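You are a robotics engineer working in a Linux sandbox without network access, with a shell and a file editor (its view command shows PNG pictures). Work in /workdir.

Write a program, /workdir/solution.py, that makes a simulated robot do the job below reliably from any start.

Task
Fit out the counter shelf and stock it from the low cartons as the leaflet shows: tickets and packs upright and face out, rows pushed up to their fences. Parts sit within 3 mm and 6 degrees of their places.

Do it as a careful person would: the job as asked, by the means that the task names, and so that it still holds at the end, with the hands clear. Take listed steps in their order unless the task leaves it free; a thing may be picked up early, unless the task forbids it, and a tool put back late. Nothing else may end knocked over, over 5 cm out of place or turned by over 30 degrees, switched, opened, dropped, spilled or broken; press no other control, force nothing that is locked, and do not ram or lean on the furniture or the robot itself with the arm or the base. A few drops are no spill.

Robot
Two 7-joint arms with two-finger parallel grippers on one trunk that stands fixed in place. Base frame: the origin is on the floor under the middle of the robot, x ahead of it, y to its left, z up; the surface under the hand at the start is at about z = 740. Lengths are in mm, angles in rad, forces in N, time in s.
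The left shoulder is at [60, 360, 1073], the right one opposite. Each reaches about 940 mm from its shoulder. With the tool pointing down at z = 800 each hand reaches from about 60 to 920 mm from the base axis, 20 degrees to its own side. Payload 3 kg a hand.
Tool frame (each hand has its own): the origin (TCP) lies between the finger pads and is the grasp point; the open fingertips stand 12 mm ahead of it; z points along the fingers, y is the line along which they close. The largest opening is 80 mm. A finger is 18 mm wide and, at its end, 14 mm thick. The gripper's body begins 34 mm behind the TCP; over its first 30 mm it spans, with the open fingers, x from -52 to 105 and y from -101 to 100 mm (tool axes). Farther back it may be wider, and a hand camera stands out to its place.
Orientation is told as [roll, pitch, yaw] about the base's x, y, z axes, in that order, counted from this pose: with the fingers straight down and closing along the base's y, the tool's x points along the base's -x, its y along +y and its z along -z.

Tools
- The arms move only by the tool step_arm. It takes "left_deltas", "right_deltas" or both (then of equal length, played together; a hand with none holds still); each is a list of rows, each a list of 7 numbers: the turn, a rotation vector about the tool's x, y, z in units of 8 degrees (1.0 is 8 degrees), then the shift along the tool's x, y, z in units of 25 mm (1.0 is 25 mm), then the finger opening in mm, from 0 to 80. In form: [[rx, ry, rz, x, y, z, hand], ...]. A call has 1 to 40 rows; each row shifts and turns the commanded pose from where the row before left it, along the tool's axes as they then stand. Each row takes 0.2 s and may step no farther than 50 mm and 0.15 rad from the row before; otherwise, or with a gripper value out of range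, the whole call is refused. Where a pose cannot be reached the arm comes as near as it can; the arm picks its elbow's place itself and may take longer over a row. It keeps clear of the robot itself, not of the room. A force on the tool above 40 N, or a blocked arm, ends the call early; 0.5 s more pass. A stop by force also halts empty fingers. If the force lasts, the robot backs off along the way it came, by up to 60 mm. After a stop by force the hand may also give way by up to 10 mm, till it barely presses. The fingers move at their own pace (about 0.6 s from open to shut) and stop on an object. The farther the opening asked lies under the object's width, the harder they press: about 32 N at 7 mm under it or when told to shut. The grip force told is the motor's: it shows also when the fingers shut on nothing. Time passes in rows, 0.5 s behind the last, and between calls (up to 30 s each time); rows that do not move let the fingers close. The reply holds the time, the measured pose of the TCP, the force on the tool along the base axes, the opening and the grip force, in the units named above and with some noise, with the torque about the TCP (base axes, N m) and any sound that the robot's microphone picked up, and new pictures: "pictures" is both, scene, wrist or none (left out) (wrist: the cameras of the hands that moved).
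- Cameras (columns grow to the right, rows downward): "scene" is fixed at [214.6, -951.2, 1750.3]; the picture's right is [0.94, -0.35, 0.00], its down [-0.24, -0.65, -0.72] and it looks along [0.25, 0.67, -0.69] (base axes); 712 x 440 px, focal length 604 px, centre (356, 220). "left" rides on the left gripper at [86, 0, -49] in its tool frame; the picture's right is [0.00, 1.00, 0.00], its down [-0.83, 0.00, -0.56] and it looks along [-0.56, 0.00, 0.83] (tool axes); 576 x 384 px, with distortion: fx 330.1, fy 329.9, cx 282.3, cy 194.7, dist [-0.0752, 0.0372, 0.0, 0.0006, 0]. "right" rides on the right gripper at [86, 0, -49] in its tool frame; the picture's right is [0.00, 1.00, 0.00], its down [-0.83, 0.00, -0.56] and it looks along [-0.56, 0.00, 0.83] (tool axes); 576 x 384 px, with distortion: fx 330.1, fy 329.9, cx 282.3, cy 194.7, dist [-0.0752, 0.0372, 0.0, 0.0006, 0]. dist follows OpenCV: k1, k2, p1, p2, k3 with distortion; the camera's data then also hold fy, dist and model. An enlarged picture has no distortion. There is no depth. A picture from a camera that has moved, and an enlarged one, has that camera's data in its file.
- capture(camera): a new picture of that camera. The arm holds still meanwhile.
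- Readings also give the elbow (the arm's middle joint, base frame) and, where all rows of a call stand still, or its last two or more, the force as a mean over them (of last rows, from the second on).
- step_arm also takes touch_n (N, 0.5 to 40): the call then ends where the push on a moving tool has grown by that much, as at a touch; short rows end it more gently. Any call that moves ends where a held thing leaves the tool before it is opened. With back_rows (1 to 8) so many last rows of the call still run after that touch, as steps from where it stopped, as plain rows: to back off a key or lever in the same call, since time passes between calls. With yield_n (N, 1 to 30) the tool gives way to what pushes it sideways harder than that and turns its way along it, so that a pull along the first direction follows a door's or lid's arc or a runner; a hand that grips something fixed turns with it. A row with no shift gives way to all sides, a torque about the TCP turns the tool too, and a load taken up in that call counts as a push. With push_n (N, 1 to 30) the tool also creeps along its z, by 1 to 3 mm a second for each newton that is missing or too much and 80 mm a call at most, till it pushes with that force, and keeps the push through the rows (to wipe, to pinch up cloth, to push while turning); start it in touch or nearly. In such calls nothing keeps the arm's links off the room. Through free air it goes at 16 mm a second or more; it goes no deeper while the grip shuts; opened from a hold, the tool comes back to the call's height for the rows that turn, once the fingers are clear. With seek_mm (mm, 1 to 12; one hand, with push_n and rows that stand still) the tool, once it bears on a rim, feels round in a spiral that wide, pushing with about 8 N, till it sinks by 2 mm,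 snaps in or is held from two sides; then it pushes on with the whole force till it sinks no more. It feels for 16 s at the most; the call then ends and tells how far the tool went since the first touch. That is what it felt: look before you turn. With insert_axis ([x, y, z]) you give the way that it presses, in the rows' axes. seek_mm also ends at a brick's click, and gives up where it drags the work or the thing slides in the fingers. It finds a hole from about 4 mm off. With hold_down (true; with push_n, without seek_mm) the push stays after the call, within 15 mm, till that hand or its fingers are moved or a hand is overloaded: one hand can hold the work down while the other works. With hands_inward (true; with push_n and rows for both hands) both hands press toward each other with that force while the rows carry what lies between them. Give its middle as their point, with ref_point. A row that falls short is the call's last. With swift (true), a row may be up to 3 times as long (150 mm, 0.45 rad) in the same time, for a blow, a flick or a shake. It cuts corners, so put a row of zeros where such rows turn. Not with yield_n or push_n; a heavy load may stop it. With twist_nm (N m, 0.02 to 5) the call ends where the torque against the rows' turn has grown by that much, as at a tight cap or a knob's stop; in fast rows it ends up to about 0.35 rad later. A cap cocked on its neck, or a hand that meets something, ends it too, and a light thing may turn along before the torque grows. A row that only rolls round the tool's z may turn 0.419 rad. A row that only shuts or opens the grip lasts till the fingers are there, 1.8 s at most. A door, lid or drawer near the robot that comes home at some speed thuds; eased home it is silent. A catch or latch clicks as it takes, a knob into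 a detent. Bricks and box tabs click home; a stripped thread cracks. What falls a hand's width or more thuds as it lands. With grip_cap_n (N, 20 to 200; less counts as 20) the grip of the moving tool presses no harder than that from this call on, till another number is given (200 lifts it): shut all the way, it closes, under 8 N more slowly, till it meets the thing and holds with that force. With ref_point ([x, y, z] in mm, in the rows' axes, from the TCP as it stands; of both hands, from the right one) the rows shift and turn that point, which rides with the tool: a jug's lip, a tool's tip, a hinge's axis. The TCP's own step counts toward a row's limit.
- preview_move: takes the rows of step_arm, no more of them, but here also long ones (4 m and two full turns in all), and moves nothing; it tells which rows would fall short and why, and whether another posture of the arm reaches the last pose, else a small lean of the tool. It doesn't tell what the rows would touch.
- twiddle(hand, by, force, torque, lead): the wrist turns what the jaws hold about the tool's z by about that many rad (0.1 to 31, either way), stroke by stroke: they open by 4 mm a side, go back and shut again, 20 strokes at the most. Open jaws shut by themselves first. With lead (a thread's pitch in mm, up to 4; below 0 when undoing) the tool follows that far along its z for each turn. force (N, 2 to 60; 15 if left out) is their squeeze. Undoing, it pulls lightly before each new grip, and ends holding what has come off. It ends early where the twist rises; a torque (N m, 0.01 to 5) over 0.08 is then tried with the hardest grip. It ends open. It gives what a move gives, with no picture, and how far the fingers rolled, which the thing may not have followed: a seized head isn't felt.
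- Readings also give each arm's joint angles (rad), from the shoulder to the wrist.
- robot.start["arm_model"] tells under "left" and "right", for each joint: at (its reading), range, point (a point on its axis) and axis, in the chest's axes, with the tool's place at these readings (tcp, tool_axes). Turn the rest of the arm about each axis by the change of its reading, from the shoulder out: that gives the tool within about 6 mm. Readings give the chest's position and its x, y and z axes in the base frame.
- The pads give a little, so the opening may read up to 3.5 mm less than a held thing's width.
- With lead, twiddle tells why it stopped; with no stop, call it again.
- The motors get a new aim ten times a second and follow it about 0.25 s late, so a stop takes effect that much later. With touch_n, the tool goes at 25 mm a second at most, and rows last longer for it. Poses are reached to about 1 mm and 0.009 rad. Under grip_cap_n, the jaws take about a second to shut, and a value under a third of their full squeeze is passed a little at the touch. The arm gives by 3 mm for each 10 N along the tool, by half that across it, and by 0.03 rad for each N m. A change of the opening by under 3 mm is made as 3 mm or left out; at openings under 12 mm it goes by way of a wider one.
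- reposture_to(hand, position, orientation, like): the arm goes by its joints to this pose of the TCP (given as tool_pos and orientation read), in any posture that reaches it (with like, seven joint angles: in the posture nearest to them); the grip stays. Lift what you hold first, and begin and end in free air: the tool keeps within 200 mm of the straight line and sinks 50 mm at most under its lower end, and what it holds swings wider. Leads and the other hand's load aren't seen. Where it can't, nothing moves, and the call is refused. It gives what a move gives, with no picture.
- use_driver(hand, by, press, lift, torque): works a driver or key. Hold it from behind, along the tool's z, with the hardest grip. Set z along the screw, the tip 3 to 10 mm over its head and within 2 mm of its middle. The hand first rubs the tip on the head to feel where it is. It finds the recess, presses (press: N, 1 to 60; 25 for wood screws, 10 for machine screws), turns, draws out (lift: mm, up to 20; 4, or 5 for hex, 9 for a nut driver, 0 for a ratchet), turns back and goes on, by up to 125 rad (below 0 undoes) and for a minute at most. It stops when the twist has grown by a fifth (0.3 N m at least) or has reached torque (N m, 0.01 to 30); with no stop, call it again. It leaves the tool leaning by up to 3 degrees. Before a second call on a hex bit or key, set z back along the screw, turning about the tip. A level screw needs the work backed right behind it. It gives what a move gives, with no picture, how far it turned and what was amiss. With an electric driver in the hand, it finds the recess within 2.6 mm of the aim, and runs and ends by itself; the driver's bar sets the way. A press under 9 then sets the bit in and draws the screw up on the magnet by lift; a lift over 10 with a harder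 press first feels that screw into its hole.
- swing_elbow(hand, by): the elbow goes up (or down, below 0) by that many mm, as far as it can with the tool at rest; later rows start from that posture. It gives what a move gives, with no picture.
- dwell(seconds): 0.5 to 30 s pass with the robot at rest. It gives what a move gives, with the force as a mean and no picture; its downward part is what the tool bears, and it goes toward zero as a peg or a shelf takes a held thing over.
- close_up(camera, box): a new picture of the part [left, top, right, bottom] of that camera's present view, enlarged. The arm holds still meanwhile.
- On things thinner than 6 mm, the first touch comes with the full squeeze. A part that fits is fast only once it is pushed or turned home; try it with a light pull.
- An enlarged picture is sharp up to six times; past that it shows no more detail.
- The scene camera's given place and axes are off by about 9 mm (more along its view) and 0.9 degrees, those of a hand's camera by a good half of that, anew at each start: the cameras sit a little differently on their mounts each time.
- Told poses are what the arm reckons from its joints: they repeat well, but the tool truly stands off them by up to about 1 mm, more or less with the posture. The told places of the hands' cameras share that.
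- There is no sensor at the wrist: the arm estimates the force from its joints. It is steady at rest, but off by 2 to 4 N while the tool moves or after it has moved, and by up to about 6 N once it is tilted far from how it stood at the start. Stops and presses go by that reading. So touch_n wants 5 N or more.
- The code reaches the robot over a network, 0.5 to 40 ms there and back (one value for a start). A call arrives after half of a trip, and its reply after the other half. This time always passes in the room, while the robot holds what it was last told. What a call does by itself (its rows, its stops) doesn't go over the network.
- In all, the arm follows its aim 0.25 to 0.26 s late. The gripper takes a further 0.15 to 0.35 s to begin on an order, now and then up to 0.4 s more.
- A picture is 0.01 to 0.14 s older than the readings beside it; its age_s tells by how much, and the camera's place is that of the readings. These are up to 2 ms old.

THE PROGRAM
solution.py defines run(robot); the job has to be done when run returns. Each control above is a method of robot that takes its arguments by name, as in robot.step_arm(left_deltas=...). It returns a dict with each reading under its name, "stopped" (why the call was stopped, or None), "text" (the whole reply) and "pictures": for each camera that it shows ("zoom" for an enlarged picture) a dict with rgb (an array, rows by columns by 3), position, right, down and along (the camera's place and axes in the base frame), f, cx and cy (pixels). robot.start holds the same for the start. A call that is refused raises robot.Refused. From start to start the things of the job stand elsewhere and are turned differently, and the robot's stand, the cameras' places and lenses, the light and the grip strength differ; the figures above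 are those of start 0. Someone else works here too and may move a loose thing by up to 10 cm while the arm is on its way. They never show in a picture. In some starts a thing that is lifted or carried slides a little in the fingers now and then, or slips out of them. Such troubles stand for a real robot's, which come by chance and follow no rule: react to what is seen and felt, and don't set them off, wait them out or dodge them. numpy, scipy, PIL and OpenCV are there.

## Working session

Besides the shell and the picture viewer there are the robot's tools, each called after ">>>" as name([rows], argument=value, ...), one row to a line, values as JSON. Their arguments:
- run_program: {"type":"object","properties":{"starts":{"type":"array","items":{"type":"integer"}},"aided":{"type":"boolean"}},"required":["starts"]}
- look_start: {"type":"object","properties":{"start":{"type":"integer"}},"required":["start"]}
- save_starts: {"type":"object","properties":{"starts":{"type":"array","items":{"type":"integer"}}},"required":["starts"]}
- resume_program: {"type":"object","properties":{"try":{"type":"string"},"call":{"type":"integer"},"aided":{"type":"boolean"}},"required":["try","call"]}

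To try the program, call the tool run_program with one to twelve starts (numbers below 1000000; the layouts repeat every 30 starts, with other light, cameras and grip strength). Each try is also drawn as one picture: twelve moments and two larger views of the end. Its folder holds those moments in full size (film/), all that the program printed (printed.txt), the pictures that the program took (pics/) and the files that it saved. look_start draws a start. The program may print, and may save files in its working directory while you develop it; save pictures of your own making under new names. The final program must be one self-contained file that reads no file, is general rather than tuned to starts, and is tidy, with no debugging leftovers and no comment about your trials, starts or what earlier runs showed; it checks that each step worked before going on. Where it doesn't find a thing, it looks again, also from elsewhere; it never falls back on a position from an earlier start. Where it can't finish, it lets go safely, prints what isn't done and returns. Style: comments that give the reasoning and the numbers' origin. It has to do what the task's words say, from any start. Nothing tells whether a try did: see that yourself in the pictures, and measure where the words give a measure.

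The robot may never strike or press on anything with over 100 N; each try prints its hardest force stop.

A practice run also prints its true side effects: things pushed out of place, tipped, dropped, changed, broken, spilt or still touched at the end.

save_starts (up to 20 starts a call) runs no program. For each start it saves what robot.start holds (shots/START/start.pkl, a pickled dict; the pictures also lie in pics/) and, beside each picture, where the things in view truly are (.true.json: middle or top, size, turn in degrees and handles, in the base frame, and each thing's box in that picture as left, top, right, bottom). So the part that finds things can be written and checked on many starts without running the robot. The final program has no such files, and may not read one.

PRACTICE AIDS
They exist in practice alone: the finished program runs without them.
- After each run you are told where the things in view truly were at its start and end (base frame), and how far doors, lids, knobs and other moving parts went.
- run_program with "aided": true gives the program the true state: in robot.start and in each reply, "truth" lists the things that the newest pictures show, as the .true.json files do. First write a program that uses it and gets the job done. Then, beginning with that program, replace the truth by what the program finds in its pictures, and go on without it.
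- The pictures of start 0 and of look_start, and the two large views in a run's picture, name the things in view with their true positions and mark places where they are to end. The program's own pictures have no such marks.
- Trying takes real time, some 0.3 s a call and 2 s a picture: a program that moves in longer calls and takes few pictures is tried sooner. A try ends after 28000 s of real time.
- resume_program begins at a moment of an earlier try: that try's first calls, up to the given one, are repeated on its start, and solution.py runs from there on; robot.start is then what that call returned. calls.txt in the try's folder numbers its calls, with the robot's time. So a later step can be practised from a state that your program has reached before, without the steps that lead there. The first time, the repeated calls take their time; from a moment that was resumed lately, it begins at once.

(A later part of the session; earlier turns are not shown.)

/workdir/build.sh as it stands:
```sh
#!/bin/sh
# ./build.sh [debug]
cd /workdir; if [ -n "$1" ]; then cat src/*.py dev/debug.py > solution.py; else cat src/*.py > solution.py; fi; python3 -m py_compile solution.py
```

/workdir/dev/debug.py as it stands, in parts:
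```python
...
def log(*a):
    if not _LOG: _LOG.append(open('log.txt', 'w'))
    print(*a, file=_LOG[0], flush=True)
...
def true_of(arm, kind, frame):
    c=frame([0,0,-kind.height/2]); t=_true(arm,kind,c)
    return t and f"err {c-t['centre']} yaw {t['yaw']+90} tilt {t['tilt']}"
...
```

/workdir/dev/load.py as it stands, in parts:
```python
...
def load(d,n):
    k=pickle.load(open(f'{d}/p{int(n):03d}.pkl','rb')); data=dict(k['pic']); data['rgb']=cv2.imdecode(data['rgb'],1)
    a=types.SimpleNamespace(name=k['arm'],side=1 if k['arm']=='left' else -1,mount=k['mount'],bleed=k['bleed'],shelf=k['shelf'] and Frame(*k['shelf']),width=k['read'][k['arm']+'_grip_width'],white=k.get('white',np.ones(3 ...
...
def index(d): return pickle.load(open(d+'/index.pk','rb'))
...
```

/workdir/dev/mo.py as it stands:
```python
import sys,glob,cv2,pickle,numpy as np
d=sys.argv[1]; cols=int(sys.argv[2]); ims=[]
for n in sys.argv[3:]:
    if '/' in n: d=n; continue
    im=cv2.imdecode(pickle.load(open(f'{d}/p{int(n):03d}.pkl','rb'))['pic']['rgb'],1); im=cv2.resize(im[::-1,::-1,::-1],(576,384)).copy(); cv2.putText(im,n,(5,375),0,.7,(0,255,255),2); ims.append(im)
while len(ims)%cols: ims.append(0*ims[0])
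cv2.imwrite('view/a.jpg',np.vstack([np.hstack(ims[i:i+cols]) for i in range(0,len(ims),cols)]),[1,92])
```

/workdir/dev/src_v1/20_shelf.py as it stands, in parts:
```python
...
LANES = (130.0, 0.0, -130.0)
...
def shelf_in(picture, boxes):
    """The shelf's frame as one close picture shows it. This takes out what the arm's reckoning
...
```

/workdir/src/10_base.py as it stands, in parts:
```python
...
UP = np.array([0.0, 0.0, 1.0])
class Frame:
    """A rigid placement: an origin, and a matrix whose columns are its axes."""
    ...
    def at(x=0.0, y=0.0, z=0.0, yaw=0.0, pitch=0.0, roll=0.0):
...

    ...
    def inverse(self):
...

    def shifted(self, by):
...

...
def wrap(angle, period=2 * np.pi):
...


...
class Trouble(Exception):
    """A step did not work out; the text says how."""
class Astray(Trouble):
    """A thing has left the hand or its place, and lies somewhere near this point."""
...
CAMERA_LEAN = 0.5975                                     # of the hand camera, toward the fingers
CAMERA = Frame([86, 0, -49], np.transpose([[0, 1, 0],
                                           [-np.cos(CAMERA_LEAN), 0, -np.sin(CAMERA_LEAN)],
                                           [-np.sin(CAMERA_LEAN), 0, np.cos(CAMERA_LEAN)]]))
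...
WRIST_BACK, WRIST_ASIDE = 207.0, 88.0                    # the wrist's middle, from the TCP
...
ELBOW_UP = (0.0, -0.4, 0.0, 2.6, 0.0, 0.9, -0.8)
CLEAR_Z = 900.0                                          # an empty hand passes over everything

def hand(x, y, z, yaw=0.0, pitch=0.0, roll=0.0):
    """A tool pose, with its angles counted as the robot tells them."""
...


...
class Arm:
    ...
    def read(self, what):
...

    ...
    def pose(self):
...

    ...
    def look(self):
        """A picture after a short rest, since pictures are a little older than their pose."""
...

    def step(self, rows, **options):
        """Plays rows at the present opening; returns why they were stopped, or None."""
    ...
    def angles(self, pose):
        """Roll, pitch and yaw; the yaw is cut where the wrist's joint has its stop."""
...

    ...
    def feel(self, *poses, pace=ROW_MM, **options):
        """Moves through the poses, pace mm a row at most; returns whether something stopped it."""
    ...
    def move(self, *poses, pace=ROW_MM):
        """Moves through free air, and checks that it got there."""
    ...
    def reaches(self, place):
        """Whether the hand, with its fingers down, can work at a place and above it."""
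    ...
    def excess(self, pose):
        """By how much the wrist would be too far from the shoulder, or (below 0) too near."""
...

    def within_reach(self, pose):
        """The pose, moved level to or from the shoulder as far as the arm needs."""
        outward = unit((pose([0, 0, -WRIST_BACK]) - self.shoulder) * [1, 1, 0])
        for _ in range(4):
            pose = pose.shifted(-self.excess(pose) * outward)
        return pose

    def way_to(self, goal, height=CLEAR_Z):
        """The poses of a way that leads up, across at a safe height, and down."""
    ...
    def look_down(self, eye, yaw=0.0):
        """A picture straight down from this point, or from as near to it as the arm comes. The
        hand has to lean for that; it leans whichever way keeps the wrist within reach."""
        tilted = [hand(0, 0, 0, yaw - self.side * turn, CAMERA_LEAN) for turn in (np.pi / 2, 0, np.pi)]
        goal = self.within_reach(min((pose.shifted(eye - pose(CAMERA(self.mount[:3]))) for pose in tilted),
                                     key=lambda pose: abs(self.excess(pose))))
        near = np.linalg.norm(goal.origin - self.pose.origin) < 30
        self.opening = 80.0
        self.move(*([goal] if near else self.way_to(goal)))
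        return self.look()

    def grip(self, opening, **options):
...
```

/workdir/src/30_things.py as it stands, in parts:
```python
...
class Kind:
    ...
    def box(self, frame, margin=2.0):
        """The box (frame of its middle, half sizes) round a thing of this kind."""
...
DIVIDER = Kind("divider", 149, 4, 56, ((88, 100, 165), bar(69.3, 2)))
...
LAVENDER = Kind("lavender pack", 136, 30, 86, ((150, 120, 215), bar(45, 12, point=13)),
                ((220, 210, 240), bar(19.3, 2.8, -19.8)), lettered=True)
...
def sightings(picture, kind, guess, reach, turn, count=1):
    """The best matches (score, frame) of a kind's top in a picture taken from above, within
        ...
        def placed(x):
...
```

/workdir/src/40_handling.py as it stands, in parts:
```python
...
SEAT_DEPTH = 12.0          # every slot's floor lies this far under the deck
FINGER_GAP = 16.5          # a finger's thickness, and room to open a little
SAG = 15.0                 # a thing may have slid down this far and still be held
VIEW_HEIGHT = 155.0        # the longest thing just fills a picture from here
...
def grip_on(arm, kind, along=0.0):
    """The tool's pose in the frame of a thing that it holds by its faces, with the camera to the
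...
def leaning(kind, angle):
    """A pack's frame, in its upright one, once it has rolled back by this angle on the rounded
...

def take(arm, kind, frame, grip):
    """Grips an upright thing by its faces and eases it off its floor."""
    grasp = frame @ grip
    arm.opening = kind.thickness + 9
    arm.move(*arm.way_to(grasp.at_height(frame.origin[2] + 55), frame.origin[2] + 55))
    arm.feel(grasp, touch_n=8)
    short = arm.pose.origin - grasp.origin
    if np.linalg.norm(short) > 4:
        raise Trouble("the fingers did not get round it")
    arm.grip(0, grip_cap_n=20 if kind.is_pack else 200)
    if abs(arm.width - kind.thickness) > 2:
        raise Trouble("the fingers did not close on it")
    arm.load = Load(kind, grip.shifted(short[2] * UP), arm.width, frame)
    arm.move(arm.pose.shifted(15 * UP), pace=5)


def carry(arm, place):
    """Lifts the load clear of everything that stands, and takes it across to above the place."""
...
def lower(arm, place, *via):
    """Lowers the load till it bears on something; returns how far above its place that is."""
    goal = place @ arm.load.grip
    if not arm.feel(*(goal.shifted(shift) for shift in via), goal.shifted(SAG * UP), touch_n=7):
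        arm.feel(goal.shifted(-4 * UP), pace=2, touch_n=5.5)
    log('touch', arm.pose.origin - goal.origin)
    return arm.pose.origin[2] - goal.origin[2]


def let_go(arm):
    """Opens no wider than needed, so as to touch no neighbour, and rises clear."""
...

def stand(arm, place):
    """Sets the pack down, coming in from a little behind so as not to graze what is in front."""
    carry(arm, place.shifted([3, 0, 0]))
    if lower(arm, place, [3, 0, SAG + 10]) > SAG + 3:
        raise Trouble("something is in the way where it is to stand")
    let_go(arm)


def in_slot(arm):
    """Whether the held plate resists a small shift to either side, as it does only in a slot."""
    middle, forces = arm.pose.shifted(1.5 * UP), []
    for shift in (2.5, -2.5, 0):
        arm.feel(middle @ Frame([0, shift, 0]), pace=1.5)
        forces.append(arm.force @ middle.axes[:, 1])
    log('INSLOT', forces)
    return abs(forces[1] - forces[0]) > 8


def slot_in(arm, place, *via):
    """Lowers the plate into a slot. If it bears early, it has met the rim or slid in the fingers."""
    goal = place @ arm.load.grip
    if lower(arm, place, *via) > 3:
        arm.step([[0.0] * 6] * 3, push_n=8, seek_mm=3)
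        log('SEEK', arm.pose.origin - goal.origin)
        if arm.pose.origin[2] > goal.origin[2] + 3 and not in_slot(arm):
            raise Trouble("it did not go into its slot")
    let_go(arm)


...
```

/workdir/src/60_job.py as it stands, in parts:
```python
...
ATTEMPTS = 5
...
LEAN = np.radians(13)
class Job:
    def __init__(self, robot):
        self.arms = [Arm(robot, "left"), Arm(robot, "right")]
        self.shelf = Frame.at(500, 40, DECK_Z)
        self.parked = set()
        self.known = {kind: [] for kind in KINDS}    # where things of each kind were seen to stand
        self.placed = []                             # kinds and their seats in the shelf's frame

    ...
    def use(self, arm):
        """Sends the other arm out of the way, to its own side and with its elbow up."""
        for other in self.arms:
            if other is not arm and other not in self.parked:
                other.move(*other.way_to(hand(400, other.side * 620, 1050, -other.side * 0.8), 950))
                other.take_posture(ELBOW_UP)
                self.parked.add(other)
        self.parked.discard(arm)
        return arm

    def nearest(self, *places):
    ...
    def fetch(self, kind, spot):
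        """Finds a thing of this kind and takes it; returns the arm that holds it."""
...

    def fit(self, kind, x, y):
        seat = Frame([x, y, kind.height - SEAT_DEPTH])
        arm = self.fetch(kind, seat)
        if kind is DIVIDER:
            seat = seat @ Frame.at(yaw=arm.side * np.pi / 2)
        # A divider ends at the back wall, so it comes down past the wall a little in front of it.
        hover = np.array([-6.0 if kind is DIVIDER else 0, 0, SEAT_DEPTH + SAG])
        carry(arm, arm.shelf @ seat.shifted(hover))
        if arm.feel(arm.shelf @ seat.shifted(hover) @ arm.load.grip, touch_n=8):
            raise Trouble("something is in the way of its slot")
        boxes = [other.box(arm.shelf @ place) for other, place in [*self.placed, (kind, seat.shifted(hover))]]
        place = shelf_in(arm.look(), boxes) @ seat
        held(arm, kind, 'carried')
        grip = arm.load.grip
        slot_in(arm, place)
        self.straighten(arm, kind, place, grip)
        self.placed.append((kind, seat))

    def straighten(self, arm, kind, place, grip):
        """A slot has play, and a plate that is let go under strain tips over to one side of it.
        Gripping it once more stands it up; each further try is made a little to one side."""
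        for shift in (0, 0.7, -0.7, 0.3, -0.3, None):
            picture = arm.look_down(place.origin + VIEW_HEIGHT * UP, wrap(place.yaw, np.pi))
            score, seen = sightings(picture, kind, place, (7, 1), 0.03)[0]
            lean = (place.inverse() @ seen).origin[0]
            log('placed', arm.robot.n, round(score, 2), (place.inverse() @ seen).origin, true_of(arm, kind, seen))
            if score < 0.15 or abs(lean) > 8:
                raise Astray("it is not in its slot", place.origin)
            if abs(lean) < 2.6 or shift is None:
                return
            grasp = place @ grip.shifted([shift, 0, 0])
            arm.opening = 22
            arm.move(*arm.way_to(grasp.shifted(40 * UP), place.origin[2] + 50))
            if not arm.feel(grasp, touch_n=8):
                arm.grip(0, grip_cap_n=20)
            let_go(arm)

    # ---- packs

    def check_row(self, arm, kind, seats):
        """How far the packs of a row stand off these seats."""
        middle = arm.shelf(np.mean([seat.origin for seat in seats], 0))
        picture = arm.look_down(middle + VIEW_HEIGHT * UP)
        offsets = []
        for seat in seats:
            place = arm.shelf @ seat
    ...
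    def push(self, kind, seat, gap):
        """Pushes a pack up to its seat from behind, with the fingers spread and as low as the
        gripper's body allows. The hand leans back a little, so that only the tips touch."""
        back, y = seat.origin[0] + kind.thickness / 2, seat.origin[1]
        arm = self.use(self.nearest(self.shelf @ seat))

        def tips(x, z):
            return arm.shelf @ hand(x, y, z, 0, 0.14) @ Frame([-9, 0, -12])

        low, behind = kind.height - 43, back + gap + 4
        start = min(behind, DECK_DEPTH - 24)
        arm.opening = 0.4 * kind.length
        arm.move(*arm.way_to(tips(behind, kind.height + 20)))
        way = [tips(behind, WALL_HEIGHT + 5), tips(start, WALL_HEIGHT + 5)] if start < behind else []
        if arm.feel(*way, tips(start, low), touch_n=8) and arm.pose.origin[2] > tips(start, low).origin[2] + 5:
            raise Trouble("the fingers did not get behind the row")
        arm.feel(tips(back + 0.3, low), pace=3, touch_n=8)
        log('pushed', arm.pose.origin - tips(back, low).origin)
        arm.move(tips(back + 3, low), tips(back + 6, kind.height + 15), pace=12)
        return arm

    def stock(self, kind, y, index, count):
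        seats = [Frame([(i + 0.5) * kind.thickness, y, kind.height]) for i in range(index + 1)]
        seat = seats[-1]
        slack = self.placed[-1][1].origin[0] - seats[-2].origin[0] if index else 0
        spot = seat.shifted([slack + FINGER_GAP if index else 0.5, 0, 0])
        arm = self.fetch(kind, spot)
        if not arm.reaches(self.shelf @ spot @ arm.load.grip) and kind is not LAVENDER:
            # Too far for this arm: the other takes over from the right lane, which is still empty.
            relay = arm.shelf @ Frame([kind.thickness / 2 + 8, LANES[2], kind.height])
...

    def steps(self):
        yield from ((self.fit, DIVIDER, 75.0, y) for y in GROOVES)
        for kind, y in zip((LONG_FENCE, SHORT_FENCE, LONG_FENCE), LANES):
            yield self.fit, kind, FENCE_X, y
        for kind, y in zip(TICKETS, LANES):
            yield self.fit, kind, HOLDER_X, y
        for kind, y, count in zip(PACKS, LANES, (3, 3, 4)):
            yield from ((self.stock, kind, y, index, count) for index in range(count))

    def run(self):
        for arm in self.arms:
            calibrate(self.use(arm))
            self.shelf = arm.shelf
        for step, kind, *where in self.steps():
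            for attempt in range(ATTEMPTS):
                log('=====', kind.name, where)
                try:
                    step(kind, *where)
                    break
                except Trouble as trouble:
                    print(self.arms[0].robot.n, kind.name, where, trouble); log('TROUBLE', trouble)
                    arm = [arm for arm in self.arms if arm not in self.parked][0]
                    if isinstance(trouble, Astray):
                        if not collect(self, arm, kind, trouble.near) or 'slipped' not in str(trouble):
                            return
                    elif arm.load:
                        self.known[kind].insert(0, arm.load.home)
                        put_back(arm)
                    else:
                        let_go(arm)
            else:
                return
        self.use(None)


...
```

View /workdir/view/a.jpg

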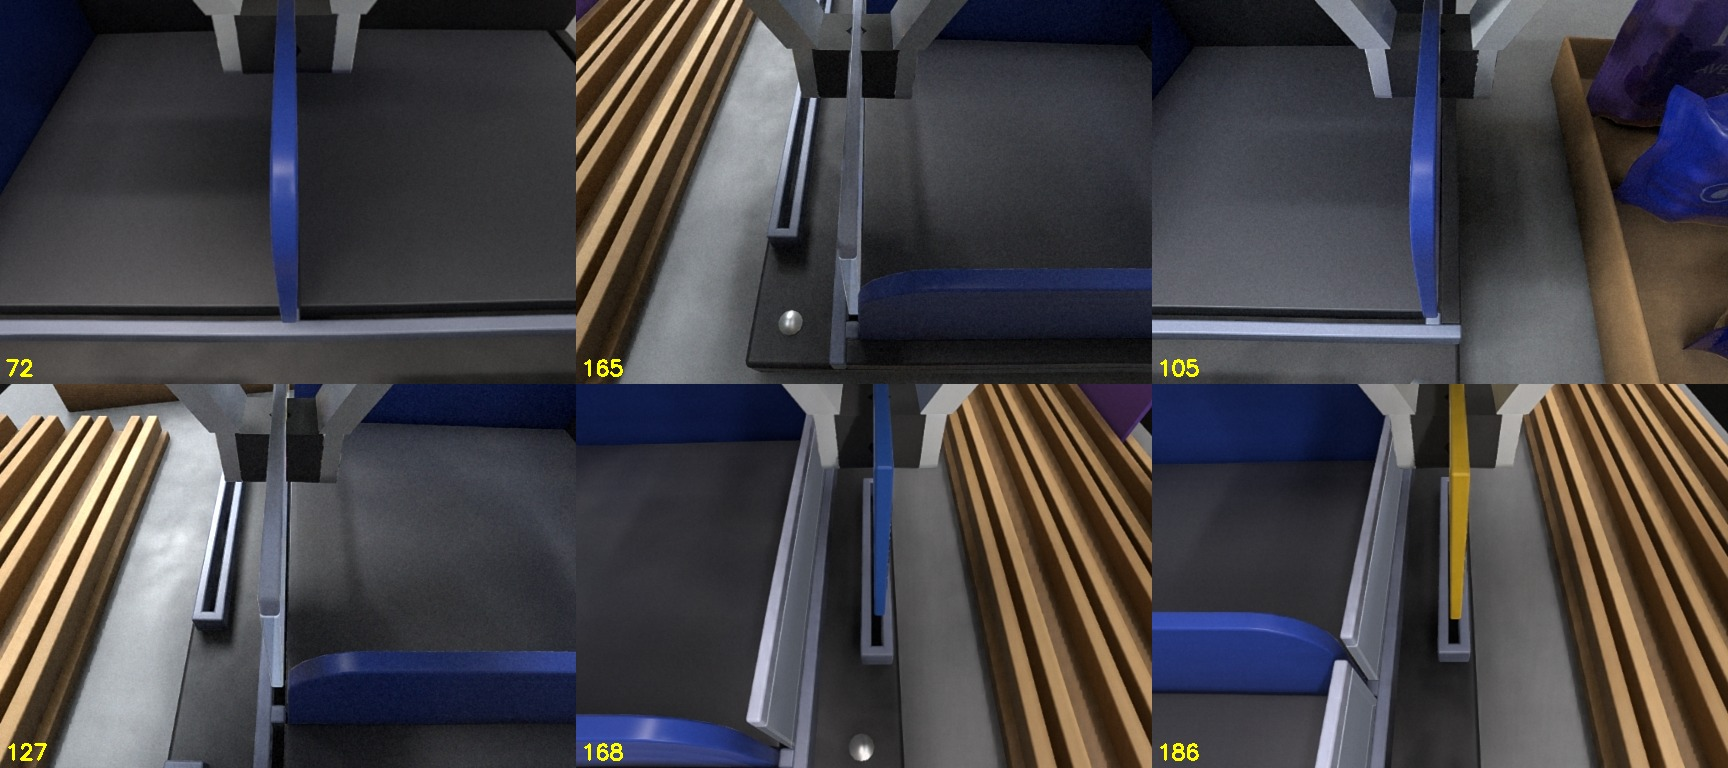

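```bash
cd /workdir && python3 - <<'E'
s=open('src/40_handling.py').read()
a=s.index('def in_slot(arm)')
s=s[:a]+'''def slot_in(arm, place):
    """Lowers the plate into its slot. If it bears early it has met the rim, or it has slid in the
    fingers and is home already; feeling round for the slot settles both."""
    goal = place @ arm.load.grip
    for attempt in range(2):
        aside = (arm.pose.origin - goal.origin) * [attempt, attempt, 0]
        start = arm.pose.origin[2] - goal.origin[2] + 3 * attempt
        if lower(arm, place.shifted(aside), start * UP) < 3:
            break
        held = arm.step([[0.0] * 6] * 3, push_n=8, seek_mm=3)
        high = arm.pose.origin[2] - goal.origin[2]
        log('SEEK', arm.pose.origin - goal.origin, held)
        if high < 3:
            break
    else:
        if not held or high > SAG + 3:
            raise Trouble("it did not go into its slot")
    let_go(arm)


def put_back(arm):
    """Returns the load to where it was taken from."""
    carry(arm, arm.load.home)
    lower(arm, arm.load.home)
    let_go(arm)

'''
s=s.replace('''    if not arm.feel(*(goal.shifted(shift) for shift in via), goal.shifted(SAG * UP), touch_n=7):
        arm.feel(goal.shifted(-4 * UP), pace=2, touch_n=5.5)
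''','''    near = min(SAG, arm.pose.origin[2] - goal.origin[2] + 3)
    if not arm.feel(*(goal.shifted(shift) for shift in via), goal.shifted(near * UP), touch_n=7):
        arm.feel(goal.shifted(-4 * UP), pace=2, touch_n=5.5)
''')
open('src/40_handling.py','w').write(s)

s=open('src/10_base.py').read()
s=s.replace('''        tilted = [hand(0, 0, 0, yaw - self.side * turn, CAMERA_LEAN) for turn in (np.pi / 2, 0, np.pi)]
        goal = self.within_reach(min((pose.shifted(eye - pose(CAMERA(self.mount[:3]))) for pose in tilted),
                                     key=lambda pose: abs(self.excess(pose))))
''','''        tilted = [hand(0, 0, 0, yaw - self.side * quarter * np.pi / 2, CAMERA_LEAN) for quarter in (1, 0, 2, -1)]
        goal = self.within_reach(min((pose.shifted(eye - pose(CAMERA(self.mount[:3]))) for pose in tilted),
                                     key=self.awkwardness))
''')
s=s.replace('''    def within_reach(self, pose):''','''    def awkwardness(self, pose):
        """Roughly how many mm a pose is out of bounds: by the arm's reach, by bringing the wrist
        near the trunk, or by the wrist's stop."""
        twist = abs(self.angles(pose)[2] + self.side * 1.0)
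        return (abs(self.excess(pose)) + max(0, TRUNK_X - pose([0, 0, -WRIST_BACK])[0])
                + 200 * max(0, twist - 2.8))

    def within_reach(self, pose):''')
s=s.replace('''CLEAR_Z =''','''TRUNK_X = 290.0                                          # the wrist stays this far ahead of the trunk
CLEAR_Z =''')
open('src/10_base.py','w').write(s)

s=open('src/60_job.py').read()
a=s.index('    def fit(self'); b=s.index('    # ---- packs')
s=s[:a]+'''    def fit(self, kind, x, y):
        seat = Frame([x, y, kind.height - SEAT_DEPTH])
        if (x, y) not in self.placed:
            arm = self.fetch(kind, seat)
            if kind is DIVIDER:
                seat = seat @ Frame.at(yaw=arm.side * np.pi / 2)
            # A divider ends at the back wall, so it comes down past the wall a little in front of it.
            hover = seat.shifted([-6.0 if kind is DIVIDER else 0, 0, SEAT_DEPTH + SAG])
            carry(arm, arm.shelf @ hover)
            if arm.feel(arm.shelf @ hover @ arm.load.grip, touch_n=8):
                raise Trouble("something is in the way of its slot")
            boxes = [other.box(arm.shelf @ place) for other, place in [*self.placed.values(), (kind, hover)]]
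            place = shelf_in(arm.look(), boxes) @ seat
            held(arm, kind, 'carried')
            slot_in(arm, place)
            self.placed[x, y] = kind, seat
        self.straighten(*self.placed[x, y])

    def straighten(self, kind, seat):
        """A slot has play, and a plate that is let go under strain tips over to one side of it.
        Gripping it once more stands it up; each further try is made a little to one side."""
        arm = self.active
        place = arm.shelf @ seat
        for shift in (0, 0.7, -0.7, 0.3, -0.3):
            lean, high = gauge(arm, kind, place)
            if abs(high) > 4 or abs(lean) > 8:
                raise Astray("it does not sit in its slot", place.origin)
            if abs(lean) < 2.6:
                return
            grasp = place @ grip_on(arm, kind).shifted([shift, 0, 0])
            arm.opening = 22
            arm.move(*arm.way_to(grasp.shifted(40 * UP), place.origin[2] + 50))
            if not arm.feel(grasp, touch_n=8):
                arm.grip(0, grip_cap_n=20)
            let_go(arm)
        raise Trouble("it leans in its slot")

'''+s[b:]
s=s.replace('''        self.placed = []                             # kinds and their seats in the shelf's frame''','''        self.placed = {}                             # seat: the kind there, and its frame in the shelf's''')
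s=s.replace('''        self.parked.discard(arm)
''','''        self.parked.discard(arm)
        self.active = arm
''').replace('''        self.parked = set()
''','''        self.active, self.parked = None, set()
''')
s=s.replace('''        if arm.feel(*way, tips(start, low), touch_n=8) and arm.pose.origin[2] > tips(start, low).origin[2] + 5:
''','''        down = tips(start - 4 * bool(way), low)
        if arm.feel(*way, down, touch_n=8) and arm.pose.origin[2] > down.origin[2] + 6:
''')
a=s.index('    def stock(self'); b=s.index('    def steps')
s=s[:a]+'''    def stock(self, kind, x, y):
        seat = Frame([x, y, kind.height])
        row = [key for key, (other, _) in self.placed.items() if other is kind and key[0] < x]
        if (x, y) not in self.placed:
            slack = self.placed[row[-1]][1].origin[0] - row[-1][0] if row else 0
            spot = seat.shifted([slack + FINGER_GAP if row else 0, 0, 0])
            arm = self.fetch(kind, spot)
            if not arm.reaches(self.shelf @ spot @ arm.load.grip) and kind is not LAVENDER:
                # Too far for this arm: the other takes over from the right lane, which is still empty.
                relay = arm.shelf @ Frame([kind.thickness / 2 + 8, LANES[2], kind.height])
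                stand(arm, relay)
                self.known[kind].append(relay)
                arm = self.fetch(kind, spot)
            leant = arm.shelf @ seat.shifted([0.3 * len(row), 0, 0]) @ leaning(kind, LEAN)
            if kind is LAVENDER and row and not arm.excess(leant.shifted([slack + 3, 0, 0]) @ arm.load.grip):
                stand(arm, leant, slack)
                self.close_up(kind, [*row, (x, y)])
            else:
                stand(arm, arm.shelf @ spot.shifted([0 if row else 0.5, 0, 0]))
                self.placed[x, y] = kind, spot
        row.append((x, y))
        for _ in range(3):
            off = self.check_row(self.active, kind, [self.placed[key][1] for key in row])[-1]
            gap = self.placed[x, y][1].origin[0] + off[0] - x
            if gap < 2 or (kind is LAVENDER and len(row) < 4):
                return
            self.push(kind, seat, gap)
            self.close_up(kind, row)
        raise Trouble("its row is not pushed up to the fence")

    def close_up(self, kind, row):
        self.placed.update({key: (kind, Frame([*key, kind.height])) for key in row})

'''+s[b:]
s=s.replace('''((self.stock, kind, y, index, count) for index in range(count))''','''((self.stock, kind, (i + 0.5) * kind.thickness, y) for i in range(count))''')
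s=s.replace('''                    arm = [arm for arm in self.arms if arm not in self.parked][0]
''','''                    arm = self.active
''').replace("        arm.move(tips(back + 3, low), tips(back + 6, kind.height + 15), pace=12)\n        return arm\n","        arm.move(tips(back + 3, low), tips(back + 6, kind.height + 15), pace=12)\n")
s=s.replace('''        for step, kind, *where in self.steps():
            for attempt in range(ATTEMPTS):''','''        for step, kind, *where in self.steps():
            for attempt in range(3):''')
open('src/60_job.py','w').write(s)

s=open('src/40_handling.py').read()
a=s.index('def stand(arm'); b=s.index('def slot_in')
s=s[:a]+'''def stand(arm, place, slack=0.0):
    """Sets the pack down, coming in from a little behind so as not to graze what is in front.
    If the row in front stands back by some slack, the pack's foot first shoves it up."""
    behind = place.shifted([slack, 0, 0])
    carry(arm, behind.shifted([3, 0, 0]))
    sag = lower(arm, behind, [3, 0, SAG + 10])
    if sag > SAG + 3:
        raise Trouble("something is in the way where it is to stand")
    if slack:
        skim = place.shifted((sag + 3) * UP) @ arm.load.grip
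        arm.feel(arm.pose.shifted(3 * UP), skim.shifted([-1.5, 0, 0]), pace=2, touch_n=8)
        lower(arm, place)
    let_go(arm)


'''+s[b:]
s=s.replace('''def take(arm''','''def gauge(arm, kind, place):
    """How far a plate's top stands beside its place, and how far above it. The first shows from
    straight above; the second by how much the top shifts when it is seen from one side."""
    across, slopes = [], []
    for aside in (0, 60 * np.sign(place.axes[:, 0] @ (arm.shoulder + [550, 0, 0] - place.origin))):
        picture = arm.look_down(place([aside, 0, VIEW_HEIGHT]), wrap(place.yaw, np.pi))
        guess = place @ Frame([across[0] if across else 0, 0, 0])
        score, seen = sightings(picture, kind, guess, (7, 1), 0.03)[0]
        log('placed', arm.robot.n, round(score, 2), (place.inverse() @ seen).origin, true_of(arm, kind, seen))
        across.append((place.inverse() @ seen).origin[0])
        eye = place.inverse()(picture.eye)
        slopes.append((across[-1] - eye[0]) / eye[2])
    high = (across[1] - across[0]) / (slopes[1] - slopes[0])
    log('GAUGE', kind.name, round(across[0] - high * slopes[0], 1), round(high, 1))
    return across[0], 0


def take(arm''')
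open('src/40_handling.py','w').write(s)
E
./build.sh d; python3 dev/mo.py runs/020_start11 3 $(ls runs/020_start11/p*.pkl | tail -8 | sed 's/.*p\([0-9]*\).pkl/\1/' | sed -n '1p;4,8p')
```

```text
(no output)
```

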